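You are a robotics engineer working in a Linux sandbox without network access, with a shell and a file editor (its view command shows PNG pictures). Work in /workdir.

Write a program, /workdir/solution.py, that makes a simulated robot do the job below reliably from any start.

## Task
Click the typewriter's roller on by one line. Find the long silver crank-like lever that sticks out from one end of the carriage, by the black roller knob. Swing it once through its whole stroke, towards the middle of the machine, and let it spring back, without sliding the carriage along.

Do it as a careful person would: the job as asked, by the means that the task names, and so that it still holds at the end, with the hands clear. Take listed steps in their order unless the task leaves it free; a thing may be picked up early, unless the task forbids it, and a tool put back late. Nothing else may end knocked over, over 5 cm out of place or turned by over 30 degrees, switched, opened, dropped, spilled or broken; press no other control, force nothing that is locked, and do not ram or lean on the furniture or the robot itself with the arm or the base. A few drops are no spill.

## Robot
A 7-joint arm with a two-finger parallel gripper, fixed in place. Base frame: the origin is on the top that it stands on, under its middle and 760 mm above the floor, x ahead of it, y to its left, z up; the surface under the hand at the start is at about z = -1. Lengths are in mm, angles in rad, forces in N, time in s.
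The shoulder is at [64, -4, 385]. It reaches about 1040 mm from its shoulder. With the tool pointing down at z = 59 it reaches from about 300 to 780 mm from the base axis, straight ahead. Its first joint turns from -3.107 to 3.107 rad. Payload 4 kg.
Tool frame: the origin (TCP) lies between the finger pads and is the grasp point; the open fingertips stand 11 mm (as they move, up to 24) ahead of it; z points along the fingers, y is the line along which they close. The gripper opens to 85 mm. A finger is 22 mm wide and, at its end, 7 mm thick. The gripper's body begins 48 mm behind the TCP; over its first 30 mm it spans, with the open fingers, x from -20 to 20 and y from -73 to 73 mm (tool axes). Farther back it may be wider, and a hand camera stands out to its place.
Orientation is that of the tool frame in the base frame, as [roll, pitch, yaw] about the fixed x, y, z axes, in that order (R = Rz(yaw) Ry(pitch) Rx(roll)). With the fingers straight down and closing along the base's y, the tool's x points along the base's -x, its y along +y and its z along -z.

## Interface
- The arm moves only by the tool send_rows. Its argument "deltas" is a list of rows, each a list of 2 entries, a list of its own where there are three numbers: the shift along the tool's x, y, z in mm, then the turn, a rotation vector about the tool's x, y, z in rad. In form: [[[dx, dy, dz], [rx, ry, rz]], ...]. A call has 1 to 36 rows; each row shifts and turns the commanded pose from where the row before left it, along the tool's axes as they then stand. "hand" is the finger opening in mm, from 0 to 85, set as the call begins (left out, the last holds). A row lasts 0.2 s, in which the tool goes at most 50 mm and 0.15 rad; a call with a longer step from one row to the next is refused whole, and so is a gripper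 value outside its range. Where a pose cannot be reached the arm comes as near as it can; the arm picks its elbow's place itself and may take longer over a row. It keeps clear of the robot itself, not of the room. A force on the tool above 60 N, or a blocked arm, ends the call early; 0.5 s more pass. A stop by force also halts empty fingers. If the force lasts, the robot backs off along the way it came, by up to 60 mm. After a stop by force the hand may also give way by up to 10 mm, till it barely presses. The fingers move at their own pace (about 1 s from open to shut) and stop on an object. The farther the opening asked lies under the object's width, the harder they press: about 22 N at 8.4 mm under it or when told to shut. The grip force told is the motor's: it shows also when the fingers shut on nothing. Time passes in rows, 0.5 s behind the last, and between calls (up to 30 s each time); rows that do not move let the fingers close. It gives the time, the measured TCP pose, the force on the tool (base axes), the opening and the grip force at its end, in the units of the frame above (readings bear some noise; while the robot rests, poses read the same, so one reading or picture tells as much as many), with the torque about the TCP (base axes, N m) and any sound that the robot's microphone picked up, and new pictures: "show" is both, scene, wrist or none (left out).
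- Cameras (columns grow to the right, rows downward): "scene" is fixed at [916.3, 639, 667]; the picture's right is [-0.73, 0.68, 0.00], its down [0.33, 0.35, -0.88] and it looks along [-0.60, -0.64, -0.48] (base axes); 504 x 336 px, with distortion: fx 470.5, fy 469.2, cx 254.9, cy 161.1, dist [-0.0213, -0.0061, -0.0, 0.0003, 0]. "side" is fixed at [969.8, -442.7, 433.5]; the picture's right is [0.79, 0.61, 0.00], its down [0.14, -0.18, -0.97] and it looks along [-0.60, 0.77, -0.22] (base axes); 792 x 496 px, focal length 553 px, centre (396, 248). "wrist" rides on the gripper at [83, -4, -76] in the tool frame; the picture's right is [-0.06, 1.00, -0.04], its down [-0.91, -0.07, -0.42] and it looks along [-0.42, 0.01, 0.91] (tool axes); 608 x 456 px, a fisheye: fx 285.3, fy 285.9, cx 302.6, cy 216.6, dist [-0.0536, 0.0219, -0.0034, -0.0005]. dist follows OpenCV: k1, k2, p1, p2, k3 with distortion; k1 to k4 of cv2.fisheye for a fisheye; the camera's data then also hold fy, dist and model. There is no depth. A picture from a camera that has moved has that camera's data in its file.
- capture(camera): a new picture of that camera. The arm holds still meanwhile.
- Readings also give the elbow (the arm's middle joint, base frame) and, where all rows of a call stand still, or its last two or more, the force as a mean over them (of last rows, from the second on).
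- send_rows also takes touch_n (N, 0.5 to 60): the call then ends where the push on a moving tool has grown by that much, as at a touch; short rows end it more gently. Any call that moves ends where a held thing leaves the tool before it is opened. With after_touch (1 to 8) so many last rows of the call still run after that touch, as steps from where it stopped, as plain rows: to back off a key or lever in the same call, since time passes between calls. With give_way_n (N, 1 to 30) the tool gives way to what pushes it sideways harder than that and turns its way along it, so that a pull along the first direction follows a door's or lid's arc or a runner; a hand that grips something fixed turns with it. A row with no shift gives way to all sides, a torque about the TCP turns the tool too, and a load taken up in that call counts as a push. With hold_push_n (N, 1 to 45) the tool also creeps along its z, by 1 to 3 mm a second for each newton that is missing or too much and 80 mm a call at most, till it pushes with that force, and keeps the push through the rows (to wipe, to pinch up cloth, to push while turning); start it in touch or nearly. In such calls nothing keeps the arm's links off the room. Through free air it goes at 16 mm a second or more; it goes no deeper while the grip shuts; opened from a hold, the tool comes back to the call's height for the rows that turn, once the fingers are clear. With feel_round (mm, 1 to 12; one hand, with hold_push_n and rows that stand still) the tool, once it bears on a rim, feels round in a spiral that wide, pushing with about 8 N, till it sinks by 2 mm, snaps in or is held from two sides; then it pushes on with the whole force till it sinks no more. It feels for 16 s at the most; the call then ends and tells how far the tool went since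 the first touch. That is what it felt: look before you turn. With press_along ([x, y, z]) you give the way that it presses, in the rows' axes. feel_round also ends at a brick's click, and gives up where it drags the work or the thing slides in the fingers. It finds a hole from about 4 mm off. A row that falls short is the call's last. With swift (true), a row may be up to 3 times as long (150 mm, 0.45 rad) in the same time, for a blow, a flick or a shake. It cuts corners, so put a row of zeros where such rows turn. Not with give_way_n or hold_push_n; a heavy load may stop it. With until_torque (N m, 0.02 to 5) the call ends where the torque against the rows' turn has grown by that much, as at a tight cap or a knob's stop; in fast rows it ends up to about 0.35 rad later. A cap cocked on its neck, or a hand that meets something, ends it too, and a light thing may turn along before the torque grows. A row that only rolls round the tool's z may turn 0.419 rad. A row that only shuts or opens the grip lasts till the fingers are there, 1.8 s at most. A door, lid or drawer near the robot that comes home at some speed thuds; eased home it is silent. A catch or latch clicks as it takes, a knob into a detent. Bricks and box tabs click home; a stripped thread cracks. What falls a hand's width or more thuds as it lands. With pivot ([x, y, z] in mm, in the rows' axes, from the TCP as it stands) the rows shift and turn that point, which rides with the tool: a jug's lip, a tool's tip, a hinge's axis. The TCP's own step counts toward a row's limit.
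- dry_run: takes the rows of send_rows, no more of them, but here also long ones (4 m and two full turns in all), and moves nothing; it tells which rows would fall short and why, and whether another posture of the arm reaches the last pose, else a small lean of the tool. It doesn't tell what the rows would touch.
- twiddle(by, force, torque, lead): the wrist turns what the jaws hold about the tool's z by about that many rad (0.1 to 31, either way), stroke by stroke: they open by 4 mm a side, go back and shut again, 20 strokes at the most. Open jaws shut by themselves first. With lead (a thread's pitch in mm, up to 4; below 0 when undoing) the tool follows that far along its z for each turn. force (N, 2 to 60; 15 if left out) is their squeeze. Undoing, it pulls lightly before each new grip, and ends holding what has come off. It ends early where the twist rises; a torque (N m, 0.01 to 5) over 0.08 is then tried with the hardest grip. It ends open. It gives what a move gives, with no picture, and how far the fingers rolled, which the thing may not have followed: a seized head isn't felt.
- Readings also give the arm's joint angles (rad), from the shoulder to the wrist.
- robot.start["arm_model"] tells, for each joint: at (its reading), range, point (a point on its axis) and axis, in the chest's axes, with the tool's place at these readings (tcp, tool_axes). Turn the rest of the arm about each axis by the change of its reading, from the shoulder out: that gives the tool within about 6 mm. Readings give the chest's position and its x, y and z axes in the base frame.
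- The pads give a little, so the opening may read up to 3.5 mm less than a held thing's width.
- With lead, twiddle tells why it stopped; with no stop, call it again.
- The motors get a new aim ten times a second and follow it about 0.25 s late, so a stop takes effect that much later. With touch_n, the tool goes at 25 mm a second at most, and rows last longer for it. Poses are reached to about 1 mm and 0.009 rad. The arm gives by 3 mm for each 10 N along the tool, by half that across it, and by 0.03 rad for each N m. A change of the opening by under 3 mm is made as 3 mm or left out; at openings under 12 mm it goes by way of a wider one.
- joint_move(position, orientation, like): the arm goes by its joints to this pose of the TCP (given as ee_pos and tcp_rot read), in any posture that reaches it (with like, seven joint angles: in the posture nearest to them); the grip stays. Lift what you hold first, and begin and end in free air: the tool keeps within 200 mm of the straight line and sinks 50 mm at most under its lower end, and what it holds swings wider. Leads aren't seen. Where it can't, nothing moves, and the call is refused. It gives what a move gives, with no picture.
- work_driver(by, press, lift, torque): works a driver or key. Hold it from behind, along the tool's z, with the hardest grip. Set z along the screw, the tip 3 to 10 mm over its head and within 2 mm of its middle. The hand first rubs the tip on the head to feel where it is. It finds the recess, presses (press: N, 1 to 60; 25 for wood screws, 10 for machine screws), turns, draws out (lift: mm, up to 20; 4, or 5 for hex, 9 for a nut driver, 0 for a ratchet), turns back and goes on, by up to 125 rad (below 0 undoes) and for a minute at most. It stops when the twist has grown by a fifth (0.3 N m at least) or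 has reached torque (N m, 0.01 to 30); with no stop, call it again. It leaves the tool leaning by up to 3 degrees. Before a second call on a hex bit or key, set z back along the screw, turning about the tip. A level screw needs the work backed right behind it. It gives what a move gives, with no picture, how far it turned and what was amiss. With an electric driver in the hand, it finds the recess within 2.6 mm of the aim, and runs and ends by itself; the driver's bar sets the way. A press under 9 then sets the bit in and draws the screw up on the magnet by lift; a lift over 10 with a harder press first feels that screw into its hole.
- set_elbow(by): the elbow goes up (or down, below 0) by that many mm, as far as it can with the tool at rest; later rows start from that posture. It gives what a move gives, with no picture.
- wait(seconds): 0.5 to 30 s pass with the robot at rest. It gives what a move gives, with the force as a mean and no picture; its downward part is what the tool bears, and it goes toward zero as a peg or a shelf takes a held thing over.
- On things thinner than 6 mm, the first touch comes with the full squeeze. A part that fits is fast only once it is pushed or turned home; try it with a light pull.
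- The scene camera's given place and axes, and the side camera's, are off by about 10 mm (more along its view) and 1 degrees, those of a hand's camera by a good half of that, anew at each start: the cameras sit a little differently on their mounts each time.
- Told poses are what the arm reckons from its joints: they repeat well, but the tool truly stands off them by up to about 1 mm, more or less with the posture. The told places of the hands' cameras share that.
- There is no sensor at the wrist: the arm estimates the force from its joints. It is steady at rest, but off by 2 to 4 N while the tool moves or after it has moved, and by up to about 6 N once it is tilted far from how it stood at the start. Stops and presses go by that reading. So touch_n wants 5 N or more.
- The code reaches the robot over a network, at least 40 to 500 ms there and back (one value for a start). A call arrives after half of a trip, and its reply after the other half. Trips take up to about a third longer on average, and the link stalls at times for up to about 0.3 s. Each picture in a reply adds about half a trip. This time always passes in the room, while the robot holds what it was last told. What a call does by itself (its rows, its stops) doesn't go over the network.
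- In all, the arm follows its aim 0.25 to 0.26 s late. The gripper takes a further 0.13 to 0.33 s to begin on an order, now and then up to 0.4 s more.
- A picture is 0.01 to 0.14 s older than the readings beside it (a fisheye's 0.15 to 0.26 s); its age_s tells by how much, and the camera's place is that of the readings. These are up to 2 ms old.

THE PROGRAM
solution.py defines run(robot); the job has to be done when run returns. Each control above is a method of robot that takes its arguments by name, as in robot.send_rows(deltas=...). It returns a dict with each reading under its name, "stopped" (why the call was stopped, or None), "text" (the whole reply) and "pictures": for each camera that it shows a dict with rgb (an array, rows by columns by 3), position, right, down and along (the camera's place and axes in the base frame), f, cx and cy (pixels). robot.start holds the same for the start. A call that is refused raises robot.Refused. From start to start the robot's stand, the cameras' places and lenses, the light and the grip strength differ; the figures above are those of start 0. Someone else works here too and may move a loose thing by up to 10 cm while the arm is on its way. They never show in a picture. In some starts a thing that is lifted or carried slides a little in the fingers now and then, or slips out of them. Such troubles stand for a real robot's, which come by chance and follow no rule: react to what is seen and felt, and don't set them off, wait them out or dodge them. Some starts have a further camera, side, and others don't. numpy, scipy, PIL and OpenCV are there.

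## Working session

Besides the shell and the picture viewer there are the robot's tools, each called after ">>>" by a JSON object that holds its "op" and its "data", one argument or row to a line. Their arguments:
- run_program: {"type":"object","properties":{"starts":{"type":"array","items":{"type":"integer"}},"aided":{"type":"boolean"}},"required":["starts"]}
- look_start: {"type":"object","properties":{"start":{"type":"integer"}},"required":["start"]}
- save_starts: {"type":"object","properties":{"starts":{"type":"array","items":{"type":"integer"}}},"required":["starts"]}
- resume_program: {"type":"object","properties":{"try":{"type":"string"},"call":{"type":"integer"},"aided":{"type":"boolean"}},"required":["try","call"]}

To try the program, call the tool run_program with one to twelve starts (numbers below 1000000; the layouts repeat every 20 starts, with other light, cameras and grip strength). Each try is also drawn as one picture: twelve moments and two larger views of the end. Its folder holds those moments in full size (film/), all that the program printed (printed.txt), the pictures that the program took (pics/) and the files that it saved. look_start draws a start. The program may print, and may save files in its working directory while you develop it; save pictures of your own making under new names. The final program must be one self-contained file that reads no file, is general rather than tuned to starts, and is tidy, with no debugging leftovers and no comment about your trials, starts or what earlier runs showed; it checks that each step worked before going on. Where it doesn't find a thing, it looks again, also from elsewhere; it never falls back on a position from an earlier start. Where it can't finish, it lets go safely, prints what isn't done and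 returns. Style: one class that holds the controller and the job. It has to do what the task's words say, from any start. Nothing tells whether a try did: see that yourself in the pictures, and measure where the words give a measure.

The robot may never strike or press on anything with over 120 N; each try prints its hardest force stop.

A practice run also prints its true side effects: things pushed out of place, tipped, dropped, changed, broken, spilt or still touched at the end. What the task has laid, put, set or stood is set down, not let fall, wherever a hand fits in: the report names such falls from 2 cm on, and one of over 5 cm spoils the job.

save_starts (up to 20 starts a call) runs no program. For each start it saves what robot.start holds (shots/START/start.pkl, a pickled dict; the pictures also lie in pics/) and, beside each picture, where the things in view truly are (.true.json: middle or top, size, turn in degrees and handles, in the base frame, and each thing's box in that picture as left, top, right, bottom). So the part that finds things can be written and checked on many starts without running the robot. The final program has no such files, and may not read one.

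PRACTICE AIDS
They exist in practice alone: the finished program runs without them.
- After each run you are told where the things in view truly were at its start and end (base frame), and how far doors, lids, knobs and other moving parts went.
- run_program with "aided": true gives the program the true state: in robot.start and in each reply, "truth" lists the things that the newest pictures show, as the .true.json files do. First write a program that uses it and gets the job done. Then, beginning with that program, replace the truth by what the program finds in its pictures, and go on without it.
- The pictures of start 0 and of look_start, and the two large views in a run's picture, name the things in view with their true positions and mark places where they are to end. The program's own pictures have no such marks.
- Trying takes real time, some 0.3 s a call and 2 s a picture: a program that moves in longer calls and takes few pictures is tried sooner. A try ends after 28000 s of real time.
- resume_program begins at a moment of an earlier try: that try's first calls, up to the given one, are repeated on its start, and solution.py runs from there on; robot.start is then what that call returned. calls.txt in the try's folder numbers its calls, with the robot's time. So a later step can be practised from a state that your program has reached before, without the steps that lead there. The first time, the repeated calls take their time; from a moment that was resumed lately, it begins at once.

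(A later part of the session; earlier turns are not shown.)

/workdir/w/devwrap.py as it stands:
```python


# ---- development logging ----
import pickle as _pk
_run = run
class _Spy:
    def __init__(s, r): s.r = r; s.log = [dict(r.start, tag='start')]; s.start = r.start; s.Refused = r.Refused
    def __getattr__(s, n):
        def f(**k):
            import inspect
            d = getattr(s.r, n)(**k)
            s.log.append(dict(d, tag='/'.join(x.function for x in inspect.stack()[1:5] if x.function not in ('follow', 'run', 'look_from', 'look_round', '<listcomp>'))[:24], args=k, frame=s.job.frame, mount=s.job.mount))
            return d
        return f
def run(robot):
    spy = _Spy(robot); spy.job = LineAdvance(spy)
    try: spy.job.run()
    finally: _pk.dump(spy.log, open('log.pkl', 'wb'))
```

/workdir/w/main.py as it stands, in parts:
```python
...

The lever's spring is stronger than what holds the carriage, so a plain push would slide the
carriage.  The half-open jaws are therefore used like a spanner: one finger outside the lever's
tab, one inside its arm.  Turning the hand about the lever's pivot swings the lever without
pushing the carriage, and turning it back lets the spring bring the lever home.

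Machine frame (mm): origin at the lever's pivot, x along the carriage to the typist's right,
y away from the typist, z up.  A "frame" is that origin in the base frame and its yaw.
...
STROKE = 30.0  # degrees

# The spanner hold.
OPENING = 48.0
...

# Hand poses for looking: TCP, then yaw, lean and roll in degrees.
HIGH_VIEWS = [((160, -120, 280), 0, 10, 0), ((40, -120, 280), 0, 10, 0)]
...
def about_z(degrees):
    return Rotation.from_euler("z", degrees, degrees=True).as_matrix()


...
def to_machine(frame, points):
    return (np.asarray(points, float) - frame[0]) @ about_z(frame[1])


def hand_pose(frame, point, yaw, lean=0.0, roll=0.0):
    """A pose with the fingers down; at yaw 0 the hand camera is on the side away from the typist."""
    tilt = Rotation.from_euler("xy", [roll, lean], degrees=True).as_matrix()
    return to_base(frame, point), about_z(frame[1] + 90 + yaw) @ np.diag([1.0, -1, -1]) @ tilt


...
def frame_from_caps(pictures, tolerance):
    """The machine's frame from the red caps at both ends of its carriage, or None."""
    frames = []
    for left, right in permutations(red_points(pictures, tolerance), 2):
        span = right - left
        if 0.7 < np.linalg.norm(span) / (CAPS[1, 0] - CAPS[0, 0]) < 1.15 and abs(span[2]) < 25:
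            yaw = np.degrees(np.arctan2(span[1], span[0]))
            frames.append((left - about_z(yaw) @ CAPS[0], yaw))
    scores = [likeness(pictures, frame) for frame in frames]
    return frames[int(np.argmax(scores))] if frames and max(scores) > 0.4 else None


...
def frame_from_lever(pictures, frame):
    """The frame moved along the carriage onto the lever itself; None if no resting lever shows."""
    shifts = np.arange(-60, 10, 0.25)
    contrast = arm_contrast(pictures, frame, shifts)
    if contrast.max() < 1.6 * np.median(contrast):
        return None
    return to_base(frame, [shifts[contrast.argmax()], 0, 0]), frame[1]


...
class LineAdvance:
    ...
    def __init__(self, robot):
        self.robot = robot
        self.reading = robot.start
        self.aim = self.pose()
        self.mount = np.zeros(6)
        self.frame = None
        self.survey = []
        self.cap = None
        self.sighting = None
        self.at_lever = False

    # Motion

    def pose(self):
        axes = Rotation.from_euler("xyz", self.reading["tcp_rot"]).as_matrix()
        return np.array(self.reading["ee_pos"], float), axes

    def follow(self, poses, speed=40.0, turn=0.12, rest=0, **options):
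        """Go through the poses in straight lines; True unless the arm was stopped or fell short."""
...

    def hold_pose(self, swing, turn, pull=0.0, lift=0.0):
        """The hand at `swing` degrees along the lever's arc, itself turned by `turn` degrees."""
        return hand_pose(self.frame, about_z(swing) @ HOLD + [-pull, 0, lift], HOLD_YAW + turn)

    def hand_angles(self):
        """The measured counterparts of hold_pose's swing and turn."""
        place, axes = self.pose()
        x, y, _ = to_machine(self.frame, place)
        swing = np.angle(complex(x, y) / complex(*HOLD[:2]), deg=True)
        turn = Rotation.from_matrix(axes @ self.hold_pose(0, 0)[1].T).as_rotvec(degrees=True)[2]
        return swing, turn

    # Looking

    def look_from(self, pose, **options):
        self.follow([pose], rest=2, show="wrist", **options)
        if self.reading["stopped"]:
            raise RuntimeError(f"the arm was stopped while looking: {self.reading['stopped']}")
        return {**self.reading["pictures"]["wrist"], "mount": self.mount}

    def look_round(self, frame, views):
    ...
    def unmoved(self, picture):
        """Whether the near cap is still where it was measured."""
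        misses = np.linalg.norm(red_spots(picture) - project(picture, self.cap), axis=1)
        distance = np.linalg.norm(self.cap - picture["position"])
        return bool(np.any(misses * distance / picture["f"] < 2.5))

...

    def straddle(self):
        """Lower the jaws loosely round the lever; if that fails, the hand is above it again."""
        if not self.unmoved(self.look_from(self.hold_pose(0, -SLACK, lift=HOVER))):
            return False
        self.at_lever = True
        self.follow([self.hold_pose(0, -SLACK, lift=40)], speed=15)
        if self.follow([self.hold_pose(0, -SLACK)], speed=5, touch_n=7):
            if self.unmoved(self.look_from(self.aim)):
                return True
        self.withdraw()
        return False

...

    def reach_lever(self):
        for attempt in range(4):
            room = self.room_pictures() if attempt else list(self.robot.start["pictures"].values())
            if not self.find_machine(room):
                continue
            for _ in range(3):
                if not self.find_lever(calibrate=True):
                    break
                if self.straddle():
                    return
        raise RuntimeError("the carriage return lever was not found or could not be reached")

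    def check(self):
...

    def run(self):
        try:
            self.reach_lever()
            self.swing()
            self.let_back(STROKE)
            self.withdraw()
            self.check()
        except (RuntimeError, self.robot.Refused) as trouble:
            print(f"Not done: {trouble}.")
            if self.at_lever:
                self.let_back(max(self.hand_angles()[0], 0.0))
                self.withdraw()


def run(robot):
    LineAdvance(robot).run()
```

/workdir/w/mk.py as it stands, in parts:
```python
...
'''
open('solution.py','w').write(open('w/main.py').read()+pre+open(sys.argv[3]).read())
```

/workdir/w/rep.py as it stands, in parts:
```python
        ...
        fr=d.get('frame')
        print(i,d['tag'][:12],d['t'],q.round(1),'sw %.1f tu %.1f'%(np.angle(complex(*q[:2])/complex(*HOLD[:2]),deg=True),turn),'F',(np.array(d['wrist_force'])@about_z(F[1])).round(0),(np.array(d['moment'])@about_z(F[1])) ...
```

```bash
cd /workdir && cp w/main.py w/main_spanner.py && python3 - <<'EOF'
import re
s=open('w/main.py').read()
def sub(a,b):
    global s
    assert s.count(a)==1,(s.count(a),a)
    s=s.replace(a,b)
def between(a,b,new):
    global s
    i=s.index(a);j=s.index(b,i)
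    s=s[:i]+new+s[j:]
between("The lever's spring is stronger","Machine frame (mm)",'''The lever's spring is stronger than what holds the carriage, so a plain push would slide the
carriage.  The hand therefore pinches the lever's flat arm and swings it by twisting, while its
place only trails along the lever's arc.  Untwisting lets the spring bring the lever home.

''')
between("# The spanner hold.","# Hand poses for looking",'''# The pinch on the lever's arm.
OPENING = 48.0
HOLD = np.array([-27.2, -50.1, 19.0])  # the TCP, with the lever at rest
HOLD_YAW = -19.7  # degrees from the machine's y to the tool's x, with the pads flat on the arm
HOVER = 85.0      # height above the hold from which the hand goes down
TRAIL = 1.5       # degrees that the hand stays behind the lever, to keep the carriage on its ratchet
MAX_TURN = 90.0   # degrees; a stiff lever pries the jaws apart, so the hand turns farther than it
MAX_FORCE = 25.0  # N
MAX_TWIST = 3.5   # N m

''')
sub("max(scores) > 0.4 else","max(scores) > 0.28 else")
sub("contrast.max() < 1.6 *","contrast.max() < 2.5 *")
sub('picture["f"] < 2.5))','picture["f"] < 4))')
sub('''        self.at_lever = False

    # Motion''','''        self.at_lever = False
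        self.swing_aim = -TRAIL
        self.turn_aim = 0.0

    # Motion''')
between("    def hold_pose(","    # Looking",'''    def hold_pose(self, swing, turn, lift=0.0):
        """The hand at `swing` degrees along the lever's arc, itself turned by `turn` degrees."""
        return hand_pose(self.frame, about_z(swing) @ HOLD + [0, 0, lift], HOLD_YAW + turn)

    def hand_swing(self):
        """How many degrees along the lever's arc the hand is measured to be."""
        x, y, _ = to_machine(self.frame, self.pose()[0])
        return np.angle(complex(x, y) / complex(*HOLD[:2]), deg=True)

    def holding(self):
        return self.reading["gripper_force"] > 5 and 4 < self.reading["gripper_width"] < OPENING - 3

    def step(self, swing, turn):
        """Move the pinch on along the arc and turn it, both by so many degrees."""
        self.swing_aim += swing
        self.turn_aim += turn
        self.follow([self.hold_pose(self.swing_aim, self.turn_aim)], turn=0.06)

''')
between("    def straddle(","    def reach_lever(",'''    def pinch(self):
        """Lower the jaws round the lever's arm and shut them; if that fails, go up again."""
        if not self.unmoved(self.look_from(self.hold_pose(-TRAIL, 0, lift=HOVER))):
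            return False
        self.at_lever = True
        lowered = (self.follow([self.hold_pose(-TRAIL, 0, lift=40)], speed=15)
                   and self.follow([self.hold_pose(-TRAIL, 0)], speed=5, touch_n=7))
        if lowered and self.unmoved(self.look_from(self.aim)):
            self.follow([self.aim], hand=0)
            if self.holding() and self.reading["gripper_width"] < 11:
                return True
        self.withdraw()
        return False

    def swing(self):
        """Twist the lever on until it is felt to meet its stop; gives the hand's swing there.

        The hand's place advances only as the lever drags it, so no push on the carriage builds up.
        """
        free_force, free_twist = np.array(self.reading["wrist_force"]), self.reading["moment"][2]
        swings = [self.hand_swing()] * 2
        while self.turn_aim < MAX_TURN:
            drag = swings[-1] - self.swing_aim
            self.step(swing=drag + min(drag, 1.2), turn=3.0 if drag > 0.8 else 5.0)
            swings.append(self.hand_swing())
            if not self.holding():
                raise RuntimeError(f"the lever slipped out {swings[-1]:.0f} degrees into its stroke")
            if swings[-1] > STROKE - 8 and swings[-1] - swings[-3] < 0.5:
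                return swings[-1]
            if (np.linalg.norm(self.reading["wrist_force"] - free_force) > MAX_FORCE
                    or free_twist - self.reading["moment"][2] > MAX_TWIST):
                break
        raise RuntimeError(f"the lever jammed {swings[-1]:.0f} degrees into its stroke")

    def let_back(self, rest):
        """Give way to the lever's spring until the hand is just behind the swing `rest`."""
        way = self.swing_aim - (rest - TRAIL)
        count = int(np.ceil(way / 6.5))
        for _ in range(count):
            drag = self.hand_swing() - self.swing_aim
            self.step(swing=-way / count, turn=-way / count - 1.3 * (drag - TRAIL))

    def withdraw(self):
        """Open the jaws and lift the hand straight up, clear of the machine."""
        self.follow([self.aim], hand=OPENING)
        height = self.frame[0][2] + HOLD[2] + HOVER + 40
        for _ in range(3):
            if self.follow([(np.r_[self.aim[0][:2], height], self.aim[1])], speed=15):
                self.at_lever = False
                return
        raise RuntimeError("the hand could not be lifted clear of the machine")

''')
sub("if self.straddle():","if self.pinch():")
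between("    def run(self):","def run(robot):",'''    def work_lever(self):
        """One stroke; however it ends, the lever is eased home before the jaws open."""
        rest = 0.0
        try:
            rest = min(rest, self.swing() - STROKE + 0.5)
        finally:
            if self.holding():
                self.let_back(rest)
            self.withdraw()

    def run(self):
        try:
            self.reach_lever()
            self.work_lever()
            self.check()
        except (RuntimeError, self.robot.Refused) as trouble:
            print(f"Not done: {trouble}.")


''')
s=s.replace("        self.at_lever = False\n        self.swing_aim","        self.swing_aim").replace("        self.at_lever = True\n","").replace("                self.at_lever = False\n","")
open('w/main.py','w').write(s)
EOF
grep -n at_lever w/main.py; sed -i "s/'straddle' in/'pinch' in/" w/rep.py; cat w/main.py w/devwrap.py > solution.py; python3 -c "import ast;ast.parse(open('solution.py').read())"; sed -n '/^class/,$p' w/main.py | sed -n '1,20p'
```

```text
class LineAdvance:
    """Drives the arm through the job; a step that fails raises RuntimeError."""

    def __init__(self, robot):
        self.robot = robot
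        self.reading = robot.start
        self.aim = self.pose()
        self.mount = np.zeros(6)
        self.frame = None
        self.survey = []
        self.cap = None
        self.sighting = None
        self.swing_aim = -TRAIL
        self.turn_aim = 0.0

    # Motion

    def pose(self):
        axes = Rotation.from_euler("xyz", self.reading["tcp_rot"]).as_matrix()
        return np.array(self.reading["ee_pos"], float), axes
```

>>> {"op": "run_program", "data": {
  "starts": [0,1,10,12],
  "aided": true
}}

```text
start 0: the program ran to its end; ended at 75 s after 43 calls; force stops 0; side effects: none; picture: runs/017_start0/film.png
truly, at the start (base frame, mm): carriage return lever middle [667.0, 69.0, 142.0], turned to -0.0 degrees (shut 0.0, open 30.0); carriage middle [592.0, -95.0, 103.0], slid to -59.0 (shut -102.0, open 101.0)
truly, at the end (base frame, mm): carriage return lever middle [666.0, 75.0, 142.0], turned to -0.0 degrees (shut 0.0, open 30.0); carriage middle [594.0, -91.0, 102.0], slid to -59.0 (shut -102.0, open 101.0); line start margin stop middle [693.0, -8.0, 144.0], slid to 0.0 (shut 0.0, open 51.0); carriage release lever middle [690.0, 6.0, 131.0], turned to -0.0 degrees (shut 0.0, open 16.0); paper guide middle [665.0, -25.0, 129.0], slid to 12.0 (shut 0.0, open 30.0); thin ribbon spool middle [562.0, -16.0, 112.0], turned to 0.0 degrees (shut 0.0, open 360.0); touch control lever middle [532.0, 21.0, 95.0], slid to 9.0 (shut 0.0, open 40.0); paper bail middle [571.0, -76.0, 131.0], turned to -0.0 degrees (shut 0.0, open 70.0); platen knob middle [576.0, -74.0, 110.0], turned to 15.0 degrees (shut 0.0, open 360.0); thin spool ribbon middle [550.0, -63.0, 106.0], turned to -0.0 degrees (shut 0.0, open 10.0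); ribbon cover lid middle [510.0, -93.0, 175.0], turned to 88.5 degrees (shut 0.0, open 89.0); backspace key middle [508.0, 54.0, 63.0], slid to -0.0 (shut 0.0, open 13.0); two key middle [493.0, 38.0, 63.0], slid to -0.0 (shut 0.0, open 13.0); letter q key middle [487.0, 56.0, 54.0], slid to -0.0 (shut 0.0, open 13.0); three key middle [480.0, 24.0, 63.0], slid to -0.0 (shut 0.0, open 13.0); shift lock key middle [487.0, 75.0, 47.0], slid to -0.0 (shut 0.0, open 13.0)
truly, parts that move: carriage return lever turns from 0 (shut) to 30 (open) degrees: -0 at the start, -0 to 30 on the way, -0 at the end; carriage slides from -102 (shut) to 101 (open) mm: -59 at the start, -59 to -59 on the way, -59 at the end; ribbon cover lid turns from 0 (shut) to 89 (open) degrees: 88.2 at the start, 88.2 to 88.5 on the way, 88.5 at the end; paper bail turns from 0 (shut) to 70 (open) degrees: -0 at the start, -0 to -0 on the way, -0 at the end; thin ribbon spool turns from 0 (shut) to 360 (open) degrees: -0 at the start, -0 to -0 on the way, 0 at the end; thin spool ribbon turns from 0 (shut) to 10 (open) degrees: -0 at the start, -0 to -0 on the way, -0 at the end; platen knob turns from 0 (shut) to 360 (open) degrees: 0 at the start, 0 to 15 on the way, 15 at the end; ribbon carrier slides from 0 (shut) to 12 (open) mm: -0 at the start, -0 to -0 on the way, -0 at the end
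Done: the lever met its stop and is back at rest; the carriage moved 0.5 mm.

start 1: the program ran to its end; ended at 73 s after 37 calls; force stops 0; side effects: none; picture: runs/017_start1/film.png
truly, at the start (base frame, mm): carriage return lever middle [454.0, 458.0, 135.0], turned to -0.0 degrees (shut 0.0, open 30.0); carriage middle [506.0, 286.0, 95.0], slid to -59.0 (shut -102.0, open 101.0); tumbler middle [249.0, 525.0, 39.0], turned -128.0 degrees; wide shift key middle [297.0, 339.0, 33.0], slid to -0.0 (shut 0.0, open 13.0); backspace key middle [346.0, 341.0, 56.0], slid to -0.0 (shut 0.0, open 13.0); shift lock key middle [317.0, 343.0, 39.0], slid to -0.0 (shut 0.0, open 13.0); letter q key middle [329.0, 329.0, 46.0], slid to -0.0 (shut 0.0, open 13.0); letter a key middle [314.0, 323.0, 39.0], slid to -0.0 (shut 0.0, open 13.0); two key middle [345.0, 319.0, 55.0], slid to -0.0 (shut 0.0, open 13.0); letter z key middle [300.0, 316.0, 32.0], slid to -0.0 (shut 0.0, open 13.0); letter w key middle [328.0, 310.0, 46.0], slid to -0.0 (shut 0.0, open 13.0); letter s key middle [313.0, 305.0, 39.0], slid to -0.0 (shut 0.0, open 13.0); three key middle [344.0, 300.0, 55.0], slid to -0.0 (shut 0.0, open 13.0); letter x key middle [299.0, 298.0, 32.0], slid to -0.0 (shut 0.0, open 13.0); letter e key middle [328.0, 292.0, 46.0], slid to -0.0 (shut 0.0, open 13.0); letter d key middle [313.0, 286.0, 39.0], slid to -0.0 (shut 0.0, open 13.0)
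truly, at the end (base frame, mm): carriage return lever middle [453.0, 462.0, 135.0], turned to -0.0 degrees (shut 0.0, open 30.0); carriage middle [507.0, 289.0, 95.0], slid to -59.0 (shut -102.0, open 101.0); line start margin stop middle [528.0, 417.0, 136.0], slid to 0.0 (shut 0.0, open 51.0); carriage release lever middle [516.0, 425.0, 123.0], turned to -0.0 degrees (shut 0.0, open 16.0); paper guide middle [518.0, 386.0, 121.0], slid to 12.0 (shut 0.0, open 30.0); thin ribbon spool middle [434.0, 326.0, 104.0], turned to -0.0 degrees (shut 0.0, open 360.0); touch control lever middle [387.0, 334.0, 87.0], slid to 9.0 (shut 0.0, open 40.0); paper bail middle [480.0, 286.0, 124.0], turned to -0.0 degrees (shut 0.0, open 70.0); platen knob middle [482.0, 291.0, 102.0], turned to 15.0 degrees (shut 0.0, open 360.0); thin spool ribbon middle [455.0, 282.0, 99.0], turned to -0.0 degrees (shut 0.0, open 10.0); ribbon cover lid middle [444.0, 233.0, 168.0], turned to 88.4 degrees (shut 0.0, open 89.0); backspace key middle [347.0, 343.0, 56.0], slid to -0.0 (shut 0.0, open 13.0); two key middle [346.0, 321.0, 55.0], slid to -0.0 (shut 0.0, open 13.0); letter q key middle [330.0, 331.0, 46.0], slid to -0.0 (shut 0.0, open 13.0); three key middle [346.0, 302.0, 55.0], slid to -0.0 (shut 0.0, open 13.0); shift lock key middle [318.0, 345.0, 39.0], slid to -0.0 (shut 0.0, open 13.0)
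truly, parts that move: carriage return lever turns from 0 (shut) to 30 (open) degrees: -0 at the start, -0 to 30 on the way, -0 at the end; carriage slides from -102 (shut) to 101 (open) mm: -59 at the start, -59 to -59 on the way, -59 at the end; wide shift key slides from 0 (shut) to 13 (open) mm: -0 at the start, -0 to -0 on the way, -0 at the end; backspace key slides from 0 (shut) to 13 (open) mm: -0 at the start, -0 to -0 on the way, -0 at the end; shift lock key slides from 0 (shut) to 13 (open) mm: -0 at the start, -0 to -0 on the way, -0 at the end; letter q key slides from 0 (shut) to 13 (open) mm: -0 at the start, -0 to -0 on the way, -0 at the end; letter a key slides from 0 (shut) to 13 (open) mm: -0 at the start, -0 to -0 on the way, -0 at the end; two key slides from 0 (shut) to 13 (open) mm: -0 at the start, -0 to -0 on the way, -0 at the end
Done: the lever met its stop and is back at rest; the carriage moved 0.3 mm.

start 10: the program ran to its end; ended at 76 s after 40 calls; force stops 0; side effects: none; picture: runs/017_start10/film.png
truly, at the start (base frame, mm): carriage return lever middle [619.0, 91.0, 141.0], turned to -0.0 degrees (shut 0.0, open 30.0); carriage middle [548.0, -75.0, 101.0], slid to -59.0 (shut -102.0, open 101.0); ribbon cover lid middle [464.0, -77.0, 174.0], turned to 88.2 degrees (shut 0.0, open 89.0); line end margin stop middle [476.0, -185.0, 142.0], slid to 0.0 (shut 0.0, open 51.0); paper release lever middle [463.0, -179.0, 130.0], turned to 0.0 degrees (shut 0.0, open 26.0); full ribbon spool middle [393.0, -137.0, 110.0], turned to 0.0 degrees (shut 0.0, open 360.0); full spool ribbon middle [439.0, -121.0, 105.0], turned to -0.0 degrees (shut 0.0, open 10.0); paper bail middle [525.0, -60.0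, 130.0], turned to -0.0 degrees (shut 0.0, open 70.0); ribbon carrier middle [473.0, -86.0, 101.0], slid to -0.0 (shut 0.0, open 12.0); platen knob middle [530.0, -58.0, 109.0], turned to 0.0 degrees (shut 0.0, open 360.0); thin spool ribbon middle [504.0, -47.0, 105.0], turned to -0.0 degrees (shut 0.0, open 10.0); type basket middle [452.0, -67.0, 79.0], slid to 0.0 (shut 0.0, open 6.0); paperback middle [545.0, -341.0, 88.0], turned -131.0 degrees; thin ribbon spool middle [516.0, 0.0, 110.0], turned to -0.0 degrees (shut 0.0, open 360.0); tab key middle [320.0, -89.0, 62.0], slid to -0.0 (shut 0.0, open 13.0); hyphen key middle [335.0, -72.0, 62.0], slid to -0.0 (shut 0.0, open 13.0)
truly, at the end (base frame, mm): carriage return lever middle [619.0, 93.0, 141.0], turned to -0.0 degrees (shut 0.0, open 30.0); carriage middle [549.0, -74.0, 101.0], slid to -59.0 (shut -102.0, open 101.0); line start margin stop middle [647.0, 10.0, 143.0], slid to 0.0 (shut 0.0, open 51.0); carriage release lever middle [644.0, 24.0, 130.0], turned to -0.0 degrees (shut 0.0, open 16.0); paper guide middle [619.0, -6.0, 128.0], slid to 12.0 (shut 0.0, open 30.0); thin ribbon spool middle [516.0, 1.0, 110.0], turned to -0.0 degrees (shut 0.0, open 360.0); touch control lever middle [486.0, 38.0, 94.0], slid to 9.0 (shut 0.0, open 40.0); paper bail middle [526.0, -58.0, 130.0], turned to -0.0 degrees (shut 0.0, open 70.0); platen knob middle [531.0, -57.0, 109.0], turned to 17.2 degrees (shut 0.0, open 360.0); thin spool ribbon middle [505.0, -46.0, 105.0], turned to -0.0 degrees (shut 0.0, open 10.0); ribbon cover lid middle [465.0, -77.0, 174.0], turned to 88.5 degrees (shut 0.0, open 89.0); letter a type bar middle [490.0, -11.0, 85.0], turned to 0.2 degrees (shut 0.0, open 131.0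); two type bar middle [488.0, -12.0, 83.0], turned to 0.2 degrees (shut 0.0, open 130.0); letter z type bar middle [485.0, -12.0, 81.0], turned to 0.2 degrees (shut 0.0, open 129.0); backspace key middle [461.0, 70.0, 62.0], slid to -0.0 (shut 0.0, open 13.0); letter w type bar middle [482.0, -13.0, 79.0], turned to 0.2 degrees (shut 0.0, open 129.0)
truly, parts that move: carriage return lever turns from 0 (shut) to 30 (open) degrees: -0 at the start, -0 to 30 on the way, -0 at the end; carriage slides from -102 (shut) to 101 (open) mm: -59 at the start, -59 to -59 on the way, -59 at the end; ribbon cover lid turns from 0 (shut) to 89 (open) degrees: 88.2 at the start, 88.2 to 88.5 on the way, 88.5 at the end; line end margin stop slides from 0 (shut) to 51 (open) mm: 0 at the start, 0 to 0 on the way, 0 at the end; paper release lever turns from 0 (shut) to 26 (open) degrees: 0 at the start, 0 to 0 on the way, 0 at the end; full ribbon spool turns from 0 (shut) to 360 (open) degrees: 0 at the start, 0 to 0 on the way, 0 at the end; full spool ribbon turns from 0 (shut) to 10 (open) degrees: -0 at the start, -0 to -0 on the way, -0 at the end; paper bail turns from 0 (shut) to 70 (open) degrees: -0 at the start, -0 to -0 on the way, -0 at the end
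Done: the lever met its stop and is back at rest; the carriage moved 0.1 mm.

start 12: the program ran to its end; ended at 67 s after 37 calls; force stops 0; side effects: none; picture: runs/017_start12/film.png
truly, at the start (base frame, mm): carriage return lever middle [494.0, 453.0, 137.0], turned to -0.0 degrees (shut 0.0, open 30.0); carriage middle [535.0, 277.0, 97.0], slid to -59.0 (shut -102.0, open 101.0); ribbon cover lid middle [468.0, 225.0, 170.0], turned to 88.2 degrees (shut 0.0, open 89.0); paper bail middle [507.0, 276.0, 126.0], turned to -0.0 degrees (shut 0.0, open 70.0); thin ribbon spool middle [464.0, 319.0, 106.0], turned to -0.0 degrees (shut 0.0, open 360.0); line start margin stop middle [565.0, 403.0, 138.0], slid to 0.0 (shut 0.0, open 51.0); paper guide middle [552.0, 373.0, 123.0], slid to 12.0 (shut 0.0, open 30.0); carriage release lever middle [554.0, 412.0, 126.0], turned to -0.0 degrees (shut 0.0, open 16.0); thin spool ribbon middle [483.0, 274.0, 101.0], turned to -0.0 degrees (shut 0.0, open 10.0); platen knob middle [510.0, 280.0, 104.0], turned to 0.0 degrees (shut 0.0, open 360.0); letter q type bar middle [453.0, 295.0, 83.0], turned to 0.1 degrees (shut 0.0, open 131.0); letter a type bar middle [451.0, 293.0, 81.0], turned to 0.1 degrees (shut 0.0, open 131.0); two type bar middle [449.0, 291.0, 79.0], turned to 0.1 degrees (shut 0.0, open 130.0); letter z type bar middle [447.0, 289.0, 77.0], turned to 0.1 degrees (shut 0.0, open 129.0); ribbon carrier middle [480.0, 224.0, 97.0], slid to -0.0 (shut 0.0, open 12.0); letter w type bar middle [445.0, 287.0, 75.0], turned to 0.1 degrees (shut 0.0, open 129.0)
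truly, at the end (base frame, mm): carriage return lever middle [493.0, 454.0, 137.0], turned to -0.0 degrees (shut 0.0, open 30.0); carriage middle [535.0, 278.0, 97.0], slid to -59.0 (shut -102.0, open 101.0); line start margin stop middle [565.0, 404.0, 138.0], slid to 0.0 (shut 0.0, open 51.0); carriage release lever middle [553.0, 413.0, 126.0], turned to -0.0 degrees (shut 0.0, open 16.0); paper guide middle [552.0, 374.0, 123.0], slid to 12.0 (shut 0.0, open 30.0); thin ribbon spool middle [464.0, 320.0, 106.0], turned to -0.0 degrees (shut 0.0, open 360.0); touch control lever middle [418.0, 331.0, 90.0], slid to 9.0 (shut 0.0, open 40.0); paper bail middle [507.0, 277.0, 126.0], turned to -0.0 degrees (shut 0.0, open 70.0); platen knob middle [510.0, 281.0, 104.0], turned to 15.0 degrees (shut 0.0, open 360.0); letter q type bar middle [453.0, 296.0, 83.0], turned to 0.2 degrees (shut 0.0, open 131.0); ribbon cover lid middle [468.0, 226.0, 170.0], turned to 88.4 degrees (shut 0.0, open 89.0); thin spool ribbon middle [483.0, 275.0, 101.0], turned to -0.0 degrees (shut 0.0, open 10.0); letter a type bar middle [451.0, 294.0, 81.0], turned to 0.2 degrees (shut 0.0, open 131.0); two type bar middle [449.0, 292.0, 79.0], turned to 0.2 degrees (shut 0.0, open 130.0); letter z type bar middle [447.0, 290.0, 77.0], turned to 0.2 degrees (shut 0.0, open 129.0); backspace key middle [379.0, 343.0, 58.0], slid to -0.0 (shut 0.0, open 13.0)
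truly, parts that move: carriage return lever turns from 0 (shut) to 30 (open) degrees: -0 at the start, -0 to 30 on the way, -0 at the end; carriage slides from -102 (shut) to 101 (open) mm: -59 at the start, -59 to -59 on the way, -59 at the end; ribbon cover lid turns from 0 (shut) to 89 (open) degrees: 88.2 at the start, 88.2 to 88.4 on the way, 88.4 at the end; paper bail turns from 0 (shut) to 70 (open) degrees: -0 at the start, -0 to -0 on the way, -0 at the end; thin ribbon spool turns from 0 (shut) to 360 (open) degrees: -0 at the start, -0 to -0 on the way, -0 at the end; line start margin stop slides from 0 (shut) to 51 (open) mm: 0 at the start, 0 to 0 on the way, 0 at the end; paper guide slides from 0 (shut) to 30 (open) mm: 12 at the start, 12 to 12 on the way, 12 at the end; carriage release lever turns from 0 (shut) to 16 (open) degrees: -0 at the start, -0 to -0 on the way, -0 at the end
Done: the lever met its stop and is back at rest; the carriage moved 0.6 mm.
```

```bash
cd /workdir && sed -i "s/C and C\['now'\],/C and C['now'],t.get('platen knob',{}).get('now'),/" w/rep.py && python3 w/rep.py runs/017_start10 runs/017_start0 runs/017_start12 | grep -v find_ | cut -c1-210
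```

```text
runs/017_start10
0 start 0.0 [335.8  -3.7 334.3] sw 117.9 tu -118.1 F [0. 0. 0.] [0. 0. 0.] 85.2 0.0 | -0.0 [0. 0. 0.] -59.0 0.0   
10 pinch/reach_ 32.6 [-28.1 -50.  103. ] sw -0.8 tu 0.8 F [ 1. -0.  1.] [0.  0.1 0.2] 48.4 0.0 | -0.0 [0. 0. 0.] -59.0 0.0 (array([-0.3,  0. , -0.9]), 0.8)  
11 pinch/reach_ 34.2 [-28.4 -49.2  57.6] sw -1.5 tu 0.8 F [1. 0. 0.] [-0.1  0.  -0. ] 48.4 0.1 | -0.0 [0. 0. 0.] -59.0 0.0 (array([-0.3,  0. , -0.9]), 0.8)  
12 pinch/reach_ 36.6 [-28.  -50.   17.8] sw -0.7 tu 0.8 F [ 0. -0.  0.] [-0.  -0.1 -0.1] 48.4 0.1 | -0.0 [0. 0. 0.] -59.0 0.0 (array([-0.3,  0. , -0.9]), 0.8)  
13 pinch/reach_ 38.2 [-28.2 -49.8  17.8] sw -1.0 tu 0.8 F [-0.  0. -0.] [-0.1 -0.2 -0. ] 48.4 0.1 | -0.0 [0. 0. 0.] -59.0 0.0 (array([-0.3,  0. , -0.9]), 0.8)  
14 pinch/reach_ 40.4 [-25.9 -50.7  17.2] sw 1.4 tu 0.7 F [ 4. -1.  0.] [-0.2 -0.  -0.3] 6.8 24.0 | -0.0 [0. 0. 0.] -59.0 -0.0 (array([-0.3,  0. , -0.9]), 0.8)  
15 step/swing/w 41.4 [-23.9 -51.5  17.3] sw 3.6 tu 3.2 F [ 3. -1.  0.] [-0.1  0.1 -0.7] 6.8 23.6 | 2.3 [0. 0. 0.] -59.0 -0.0   
16 step/swing/w 42.4 [-22.1 -52.2  17.3] sw 5.6 tu 5.7 F [ 5. -2.  0.] [-0.1  0.1 -0.8] 6.8 23.9 | 4.3 [0. 0. 0.] -59.0 1.8   
17 step/swing/w 43.5 [-19.6 -53.3  17.2] sw 8.3 tu 8.8 F [ 5. -1.  0.] [-0.3 -0.  -0.8] 7.2 23.6 | 7.2 [0. 0. 0.] -59.0 4.6   
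18 step/swing/w 44.5 [-17.5 -53.9  17.2] sw 10.5 tu 11.7 F [ 3. -4.  2.] [ 0.1  0.1 -0.7] 7.2 24.0 | 9.3 [0. 0. 0.] -59.0 6.7   
19 step/swing/w 45.5 [-15.2 -54.6  17.3] sw 13.0 tu 14.9 F [ 5. -2.  0.] [-0.2  0.1 -0.8] 7.6 23.9 | 11.8 [0. 0. 0.] -59.0 13.5   
20 step/swing/w 46.5 [-12.4 -55.4  17.3] sw 15.8 tu 17.7 F [ 2. -1.  1.] [-0.2 -0.1 -0.7] 7.6 23.6 | 14.7 [0. 0. 0.] -59.0 13.5   
21 step/swing/w 47.6 [-10.3 -55.7  17.3] sw 18.1 tu 20.7 F [ 3. -1.  0.] [-0.2 -0.2 -0.7] 7.9 23.7 | 16.9 [0. 0. 0.] -59.0 14.4   
22 step/swing/w 48.6 [ -8.6 -56.1  17.4] sw 19.8 tu 23.6 F [ 2. -0. -0.] [-0.2 -0.  -0.7] 8.4 23.7 | 18.9 [0. 0. 0.] -59.0 15.0   
23 step/swing/w 49.9 [ -6.8 -56.2  17.3] sw 21.6 tu 28.3 F [ 3. -2. -0.] [ 0.1  0.  -0.6] 9.6 23.2 | 20.7 [-1. -1.  0.] -59.0 15.0   
24 step/swing/w 50.9 [ -5.2 -56.1  17.2] sw 23.2 tu 31.7 F [ 3. -1.  1.] [-0.1 -0.1 -0.6] 10.0 23.9 | 22.6 [-1. -1.  0.] -59.0 15.0   
25 step/swing/w 52.2 [ -3.6 -56.   17.2] sw 24.8 tu 36.4 F [3. 0. 2.] [-0.1  0.  -0.7] 11.2 24.2 | 24.1 [-1. -1.  0.] -59.0 15.0   
26 step/swing/w 53.2 [ -1.1 -56.3  17.4] sw 27.4 tu 39.3 F [2. 1. 1.] [-0.3 -0.1 -0.7] 11.5 23.6 | 26.5 [-1. -1.  0.] -59.0 15.0   
27 step/swing/w 54.2 [  0.5 -56.5  17.4] sw 29.0 tu 42.4 F [ 2. -0.  0.] [-0.1 -0.  -0.7] 12.0 23.6 | 28.5 [-1. -1.  0.] -59.0 15.0   ['heard: thud']
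28 step/swing/w 55.5 [  1.9 -56.3  17.7] sw 30.4 tu 47.2 F [2. 1. 0.] [-0.1 -0.1 -0.8] 13.7 24.2 | 30.0 [-1. -1.  0.] -59.0 15.0   
29 step/swing/w 56.5 [  2.  -56.1  17.7] sw 30.5 tu 50.5 F [-1.  1.  0.] [-0.   0.1 -0.8] 14.8 23.9 | 30.0 [-1. -1.  0.] -59.0 15.0   
30 step/swing/w 57.7 [  1.8 -56.2  17.7] sw 30.3 tu 55.0 F [2. 2. 2.] [-0.2 -0.  -0.8] 17.2 23.6 | 30.0 [-1. -1.  0.] -59.0 15.0   
31 step/let_bac 59.0 [ -2.8 -56.4  17.4] sw 25.7 tu 50.3 F [5. 1. 1.] [-0.1  0.1 -0.8] 17.2 23.8 | 25.3 [-1. -1.  0.] -59.0 15.0   
32 step/let_bac 60.4 [ -9.1 -55.8  17.7] sw 19.3 tu 43.5 F [ 5. -0. -0.] [ 0.2  0.  -0.9] 16.8 23.9 | 18.9 [-1. -1.  0.] -59.0 15.0   
33 step/let_bac 61.6 [-14.7 -54.6  17.4] sw 13.4 tu 37.2 F [ 5. -1.  0.] [ 0.2 -0.3 -0.7] 16.8 23.6 | 12.9 [-1. -1.  0.] -59.0 15.0   
34 step/let_bac 63.0 [-20.1 -53.   17.5] sw 7.7 tu 30.1 F [ 7. -0.  2.] [-0.1 -0.1 -0.7] 16.1 23.7 | 7.5 [-1. -1.  0.] -59.0 15.0   
35 step/let_bac 64.4 [-25.  -50.8  17.4] sw 2.3 tu 22.7 F [ 7. -1.  3.] [-0.  -0.1 -0.6] 15.1 24.6 | 1.9 [-1. -1.  0.] -59.0 15.0   
36 withdraw/wor 66.5 [-24.9 -50.6  17.6] sw 2.3 tu 22.8 F [-0. -1.  1.] [-0.  -0.2 -0.1] 48.8 0.1 | -0.0 [-1. -1.  0.] -59.0 17.2   
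37 withdraw/wor 69.2 [-28.4 -49.7 143.4] sw -1.2 tu 23.8 F [ 0. -0.  0.] [ 0.1  0.  -0.1] 48.8 0.0 | -0.0 [-1. -1.  0.] -59.0 17.2   
runs/017_start0
0 start 0.0 [  21.9 -441.5  348. ] sw 31.3 tu -116.9 F [0. 0. 0.] [0. 0. 0.] 85.1 0.0 | -0.0 [0. 0. 0.] -59.0 None   
10 pinch/reach_ 35.1 [-28.  -46.  100.9] sw -2.8 tu 0.3 F [ 1. -1.  3.] [ 0.   0.2 -0.2] 48.4 0.0 | -0.0 [0. 0. 0.] -59.0 0.0 (array([ 0.5,  3.5, -2.5]), 0.4)  
11 pinch/reach_ 36.4 [-27.7 -45.9  56.4] sw -2.7 tu 0.3 F [2. 1. 1.] [-0.2  0.3 -0.2] 48.4 0.1 | -0.0 [0. 0. 0.] -59.0 0.0 (array([ 0.5,  3.5, -2.5]), 0.4)  
12 pinch/reach_ 38.6 [-27.6 -45.8  15.3] sw -2.6 tu 0.3 F [2. 0. 2.] [-0.1  0.5 -0.1] 48.4 0.1 | -0.0 [0. 0. 0.] -59.0 0.0 (array([ 0.5,  3.5, -2.5]), 0.4)  
13 pinch/reach_ 39.8 [-28.  -45.8  16. ] sw -3.0 tu 0.3 F [2. 0. 2.] [-0.2  0.4 -0.1] 48.4 0.0 | -0.0 [0. 0. 0.] -59.0 0.0 (array([ 0.5,  3.5, -2.5]), 0.4)  
14 pinch/reach_ 41.5 [-25.4 -46.5  15.6] sw -0.1 tu 0.3 F [ 6. -2.  3.] [-0.3  0.3 -0. ] 6.8 21.7 | -0.0 [0. 0. 0.] -59.0 0.0 (array([ 0.5,  3.5, -2.5]), 0.4)  
15 step/swing/w 42.4 [-24.5 -46.9  15.6] sw 1.0 tu 2.6 F [3. 2. 2.] [-0.3  0.6 -0.4] 6.8 22.4 | 1.2 [0. 0. 0.] -59.0 -0.0   
16 step/swing/w 43.4 [-23.6 -47.4  15.7] sw 2.0 tu 7.4 F [ 5. -0.  4.] [-0.2  0.4 -0.8] 8.5 22.0 | 2.3 [0. 0. 0.] -59.0 -0.0   
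17 step/swing/w 44.2 [-22.2 -48.3  15.7] sw 3.8 tu 10.4 F [6. 1. 2.] [-0.2  0.6 -0.8] 8.8 21.7 | 3.8 [-1.  1.  0.] -59.0 1.4   
18 step/swing/w 45.2 [-21.6 -48.5  15.8] sw 4.5 tu 15.4 F [5. 0. 2.] [-0.2  0.4 -0.8] 10.4 21.9 | 4.7 [-1.  1.  0.] -59.0 2.2   
19 step/swing/w 46.2 [-20.4 -49.2  15.6] sw 5.9 tu 19.9 F [ 5. -0.  1.] [-0.3  0.4 -0.9] 12.1 22.0 | 5.8 [-1.  1.  0.] -59.0 3.3   
20 step/swing/w 47.0 [-19.2 -49.5  15.6] sw 7.3 tu 23.0 F [4. 1. 2.] [-0.   0.4 -0.8] 12.4 22.2 | 7.7 [-1.  1.  0.] -59.0 5.2   
21 step/swing/w 48.0 [-18.4 -50.   15.7] sw 8.3 tu 28.0 F [6. 0. 1.] [-0.1  0.4 -1. ] 14.4 21.6 | 8.9 [-1.  0.  0.] -59.0 6.3   
22 step/swing/w 48.9 [-16.5 -50.7  15.6] sw 10.5 tu 30.8 F [ 6. -0.  1.] [-0.1  0.6 -1. ] 14.4 22.1 | 10.9 [-1.  0.  0.] -59.0 8.5   
23 step/swing/w 49.7 [-14.6 -51.5  15.7] sw 12.7 tu 33.7 F [ 5. -1.  0.] [-0.1  0.5 -1. ] 14.8 21.9 | 13.2 [-1.  0.  0.] -59.0 13.5   
24 step/swing/w 50.5 [-13.3 -51.6  15.8] sw 14.1 tu 36.8 F [6. 0. 1.] [-0.2  0.5 -1.1] 15.7 22.2 | 14.7 [-1.  0.  0.] -59.0 13.5   
25 step/swing/w 51.5 [-11.9 -51.7  15.7] sw 15.5 tu 41.6 F [6. 0. 1.] [-0.2  0.3 -1.3] 17.3 21.5 | 16.5 [-1.  0.  0.] -59.0 14.0   
26 step/swing/w 52.3 [-10.4 -52.1  15.6] sw 17.2 tu 44.4 F [ 4. -0.  0.] [-0.2  0.2 -1.2] 17.6 22.1 | 18.2 [-1.  0.  0.] -59.0 15.0   
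27 step/swing/w 53.3 [ -8.1 -52.   15.9] sw 19.6 tu 49.3 F [6. 1. 0.] [-0.3  0.4 -1.3] 18.7 22.1 | 20.8 [-2. -1.  0.] -59.0 15.0   
28 step/swing/w 54.2 [ -6.2 -52.4  15.5] sw 21.7 tu 52.2 F [5. 1. 1.] [-0.2  0.4 -1.4] 19.3 21.3 | 23.1 [-2. -1.  0.] -59.0 15.0   
29 step/swing/w 55.2 [ -3.7 -52.2  15.7] sw 24.5 tu 57.1 F [6. 0. 3.] [-0.2  0.4 -1.4] 20.0 21.3 | 26.2 [-2. -1.  0.] -59.0 15.0   
30 step/swing/w 56.0 [ -1.6 -52.6  15.5] sw 26.7 tu 59.9 F [4. 1. 1.] [-0.2  0.2 -1.5] 20.3 21.7 | 28.7 [-2. -1.  0.] -59.0 15.0   ['heard: thud']
31 step/swing/w 56.8 [ -0.4 -52.4  15.3] sw 28.0 tu 62.7 F [3. 4. 1.] [-0.4  0.3 -1.5] 21.2 22.3 | 30.0 [-3. -1.  0.] -59.0 15.0   
32 step/swing/w 57.8 [ -0.6 -51.9  15.2] sw 27.8 tu 67.3 F [1. 4. 1.] [-0.1  0.3 -1.8] 23.9 21.7 | 30.0 [-2. -2.  0.] -59.0 15.0   
33 step/swing/w 58.8 [ -1.  -51.7  15.5] sw 27.4 tu 71.4 F [0. 4. 1.] [-0.   0.4 -2.5] 26.8 22.1 | 30.0 [-3. -3.  0.] -59.0 15.0   
34 step/let_bac 59.8 [ -3.6 -52.1  15.3] sw 24.6 tu 68.5 F [7. 0. 0.] [ 0.4  0.2 -1.6] 26.8 22.3 | 27.2 [-3. -3.  0.] -59.0 15.0   
35 step/let_bac 61.0 [-10.9 -51.7  15.2] sw 16.6 tu 60.2 F [8. 1. 0.] [ 0.   0.4 -1.2] 26.5 21.9 | 19.0 [-4. -3.  0.] -59.0 15.0   
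36 step/let_bac 62.2 [-17.2 -50.5  15.4] sw 9.7 tu 53.0 F [ 7. -1.  1.] [ 0.2  0.1 -1.2] 26.5 21.7 | 11.8 [-4. -3.  0.] -59.0 15.0   
37 step/let_bac 63.2 [-22.7 -48.8  15.2] sw 3.6 tu 46.5 F [ 6. -3.  2.] [ 0.2  0.1 -0.8] 26.5 21.9 | 5.4 [-4. -3.  0.] -59.0 15.0   
38 step/let_bac 64.5 [-26.9 -46.8  15.4] sw -1.4 tu 39.7 F [ 9. -3.  2.] [-0.1  0.1 -0.8] 25.6 21.6 | -0.0 [-4. -3.  0.] -59.0 15.0   
39 withdraw/wor 66.7 [-26.  -46.7  15.2] sw -0.6 tu 39.0 F [-0.  1.  1.] [-0.3  0.1 -0.2] 48.1 0.2 | -0.0 [-4. -4.  0.] -59.0 15.0   
40 withdraw/wor 69.1 [-30.5 -44.  141.4] sw -6.3 tu 40.5 F [1. 1. 1.] [-0.3  0.2 -0.2] 48.4 0.1 | -0.0 [-4. -4.  0.] -59.0 15.0   
runs/017_start12
0 start 0.0 [  88.4 -110.   290.4] sw 67.3 tu -154.7 F [0. 0. 0.] [0. 0. 0.] 85.3 0.1 | -0.0 [0. 0. 0.] -59.0 0.0   
10 pinch/reach_ 34.3 [-27.9 -50.5 102.8] sw -0.4 tu 0.6 F [-2. -2.  1.] [ 0.4 -0.4 -0.1] 48.3 0.1 | -0.0 [0. 0. 0.] -59.0 0.0 (array([ 0.2, -0.7, -0.6]), 0.5)  
11 pinch/reach_ 35.5 [-28.2 -50.2  57.6] sw -0.9 tu 0.6 F [ 1. -4.  0.] [ 0.5 -0.1 -0.1] 48.3 0.1 | -0.0 [0. 0. 0.] -59.0 0.0 (array([ 0.2, -0.7, -0.6]), 0.5)  
12 pinch/reach_ 37.8 [-27.7 -50.   17.8] sw -0.5 tu 0.6 F [ 0. -1.  2.] [ 0.4 -0.  -0. ] 48.3 0.0 | -0.0 [0. 0. 0.] -59.0 0.0 (array([ 0.2, -0.7, -0.6]), 0.5)  
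13 pinch/reach_ 39.0 [-27.8 -49.9  18.1] sw -0.6 tu 0.6 F [ 0. -1.  2.] [ 0.4 -0.  -0. ] 48.3 0.0 | -0.0 [0. 0. 0.] -59.0 0.0 (array([ 0.2, -0.7, -0.6]), 0.5)  
14 pinch/reach_ 40.7 [-26.2 -50.4  18. ] sw 1.0 tu 0.2 F [ 2. -4.  3.] [ 0.4 -0.3 -0.3] 6.8 32.7 | -0.0 [0. 0. 0.] -59.0 -0.0 (array([ 0.2, -0.7, -0.6]), 0.5)  
15 step/swing/w 41.5 [-24.5 -51.5  18. ] sw 3.1 tu 2.7 F [ 1. -3. -0.] [ 0.4 -0.4 -0.3] 6.8 33.0 | 2.4 [0. 0. 0.] -59.0 0.0   
16 step/swing/w 42.3 [-21.9 -52.4  18.1] sw 5.8 tu 5.6 F [ 4. -4.  2.] [ 0.5 -0.  -0.5] 6.8 33.1 | 5.1 [0. 0. 0.] -59.0 2.5   
17 step/swing/w 43.4 [-19.4 -53.7  18.2] sw 8.7 tu 8.6 F [ 3. -4.  4.] [ 0.4 -0.3 -0.4] 6.8 33.0 | 8.0 [0. 0. 0.] -59.0 5.5   
18 step/swing/w 44.2 [-16.4 -54.6  17.9] sw 11.7 tu 11.7 F [ 3. -2.  2.] [ 0.2 -0.1 -0.4] 6.8 32.3 | 11.1 [0. 0. 0.] -59.0 8.6   
19 step/swing/w 45.0 [-13.7 -55.3  18. ] sw 14.6 tu 14.7 F [ 3. -4. -1.] [ 0.5 -0.2 -0.6] 6.8 33.0 | 14.1 [0. 0. 0.] -59.0 13.5   
20 step/swing/w 45.8 [-11.  -56.2  18. ] sw 17.5 tu 17.7 F [ 2. -3.  1.] [ 0.5 -0.2 -0.5] 6.8 33.2 | 17.1 [-1. -0.  0.] -59.0 14.6   
21 step/swing/w 46.6 [ -8.2 -56.6  18.1] sw 20.2 tu 20.7 F [ 2. -2. -0.] [ 0.1 -0.3 -0.4] 6.8 32.5 | 20.0 [-1. -0.  0.] -59.0 15.0   
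22 step/swing/w 47.4 [ -5.6 -56.9  18.2] sw 22.9 tu 23.4 F [ 3. -5.  2.] [ 0.4 -0.3 -0.6] 6.8 33.1 | 22.6 [-1. -0.  0.] -59.0 15.0   
23 step/swing/w 48.2 [ -2.5 -56.9  18.2] sw 25.9 tu 26.5 F [ 2. -3.  2.] [ 0.4 -0.4 -0.6] 6.8 32.5 | 25.7 [-1. -0.  0.] -59.0 15.0   
24 step/swing/w 49.0 [  0.3 -57.1  18. ] sw 28.8 tu 29.7 F [ 2. -4.  1.] [ 0.6 -0.3 -0.6] 6.8 33.2 | 28.7 [-1. -0.  0.] -59.0 15.0   ['heard: thud']
25 step/swing/w 49.8 [  1.6 -57.   18.1] sw 30.1 tu 32.1 F [-1. -4.  1.] [ 0.7 -0.2 -0.8] 7.1 32.7 | 30.0 [-1. -1.  0.] -59.0 15.0   
26 step/swing/w 50.8 [  1.6 -57.1  18.2] sw 30.1 tu 37.0 F [-2. -1.  1.] [ 0.4 -0.4 -0.9] 9.2 32.4 | 30.0 [-1. -1.  0.] -59.0 15.0   
27 step/swing/w 51.8 [  1.6 -57.3  18.1] sw 30.1 tu 41.9 F [-1. -3. -1.] [ 0.8 -0.3 -1.1] 11.2 33.2 | 30.0 [-1. -1.  0.] -59.0 15.0   
28 step/let_bac 52.9 [ -0.3 -57.3  18.2] sw 28.2 tu 37.9 F [ 7. -4.  2.] [ 0.5 -0.3 -0.8] 10.5 32.5 | 28.3 [-1. -1.  0.] -59.0 15.0   
29 step/let_bac 54.1 [ -6.4 -56.5  18.1] sw 22.0 tu 28.2 F [ 9. -4. -0.] [ 0.6  0.  -0.7] 8.8 32.4 | 22.1 [-1. -1.  0.] -59.0 15.0   
30 step/let_bac 55.4 [-12.8 -55.3  17.9] sw 15.5 tu 18.3 F [ 7. -5.  2.] [ 0.8 -0.2 -0.7] 7.5 32.6 | 15.8 [-1. -1.  0.] -59.0 15.0   
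31 step/let_bac 56.6 [-19.9 -53.5  18.2] sw 8.1 tu 9.4 F [ 5. -4.  1.] [ 0.5 -0.2 -0.6] 6.8 32.8 | 8.3 [-1. -1.  0.] -59.0 15.0   
32 step/let_bac 57.8 [-25.9 -50.8  18. ] sw 1.5 tu 2.2 F [ 5. -5.  1.] [ 0.7 -0.2 -0.5] 6.8 33.2 | 1.4 [-1. -1.  0.] -59.0 15.0   
33 withdraw/wor 59.6 [-25.5 -50.9  18.2] sw 1.9 tu 2.4 F [-1. -3.  0.] [ 0.6 -0.3  0. ] 47.6 0.1 | -0.0 [-1. -1.  0.] -59.0 15.0   
34 withdraw/wor 62.0 [-28.4 -50.  143.5] sw -1.1 tu 2.4 F [-0. -3.  0.] [ 0.5 -0.2 -0.1] 47.6 0.1 | -0.0 [-1. -1.  0.] -59.0 15.0   
```

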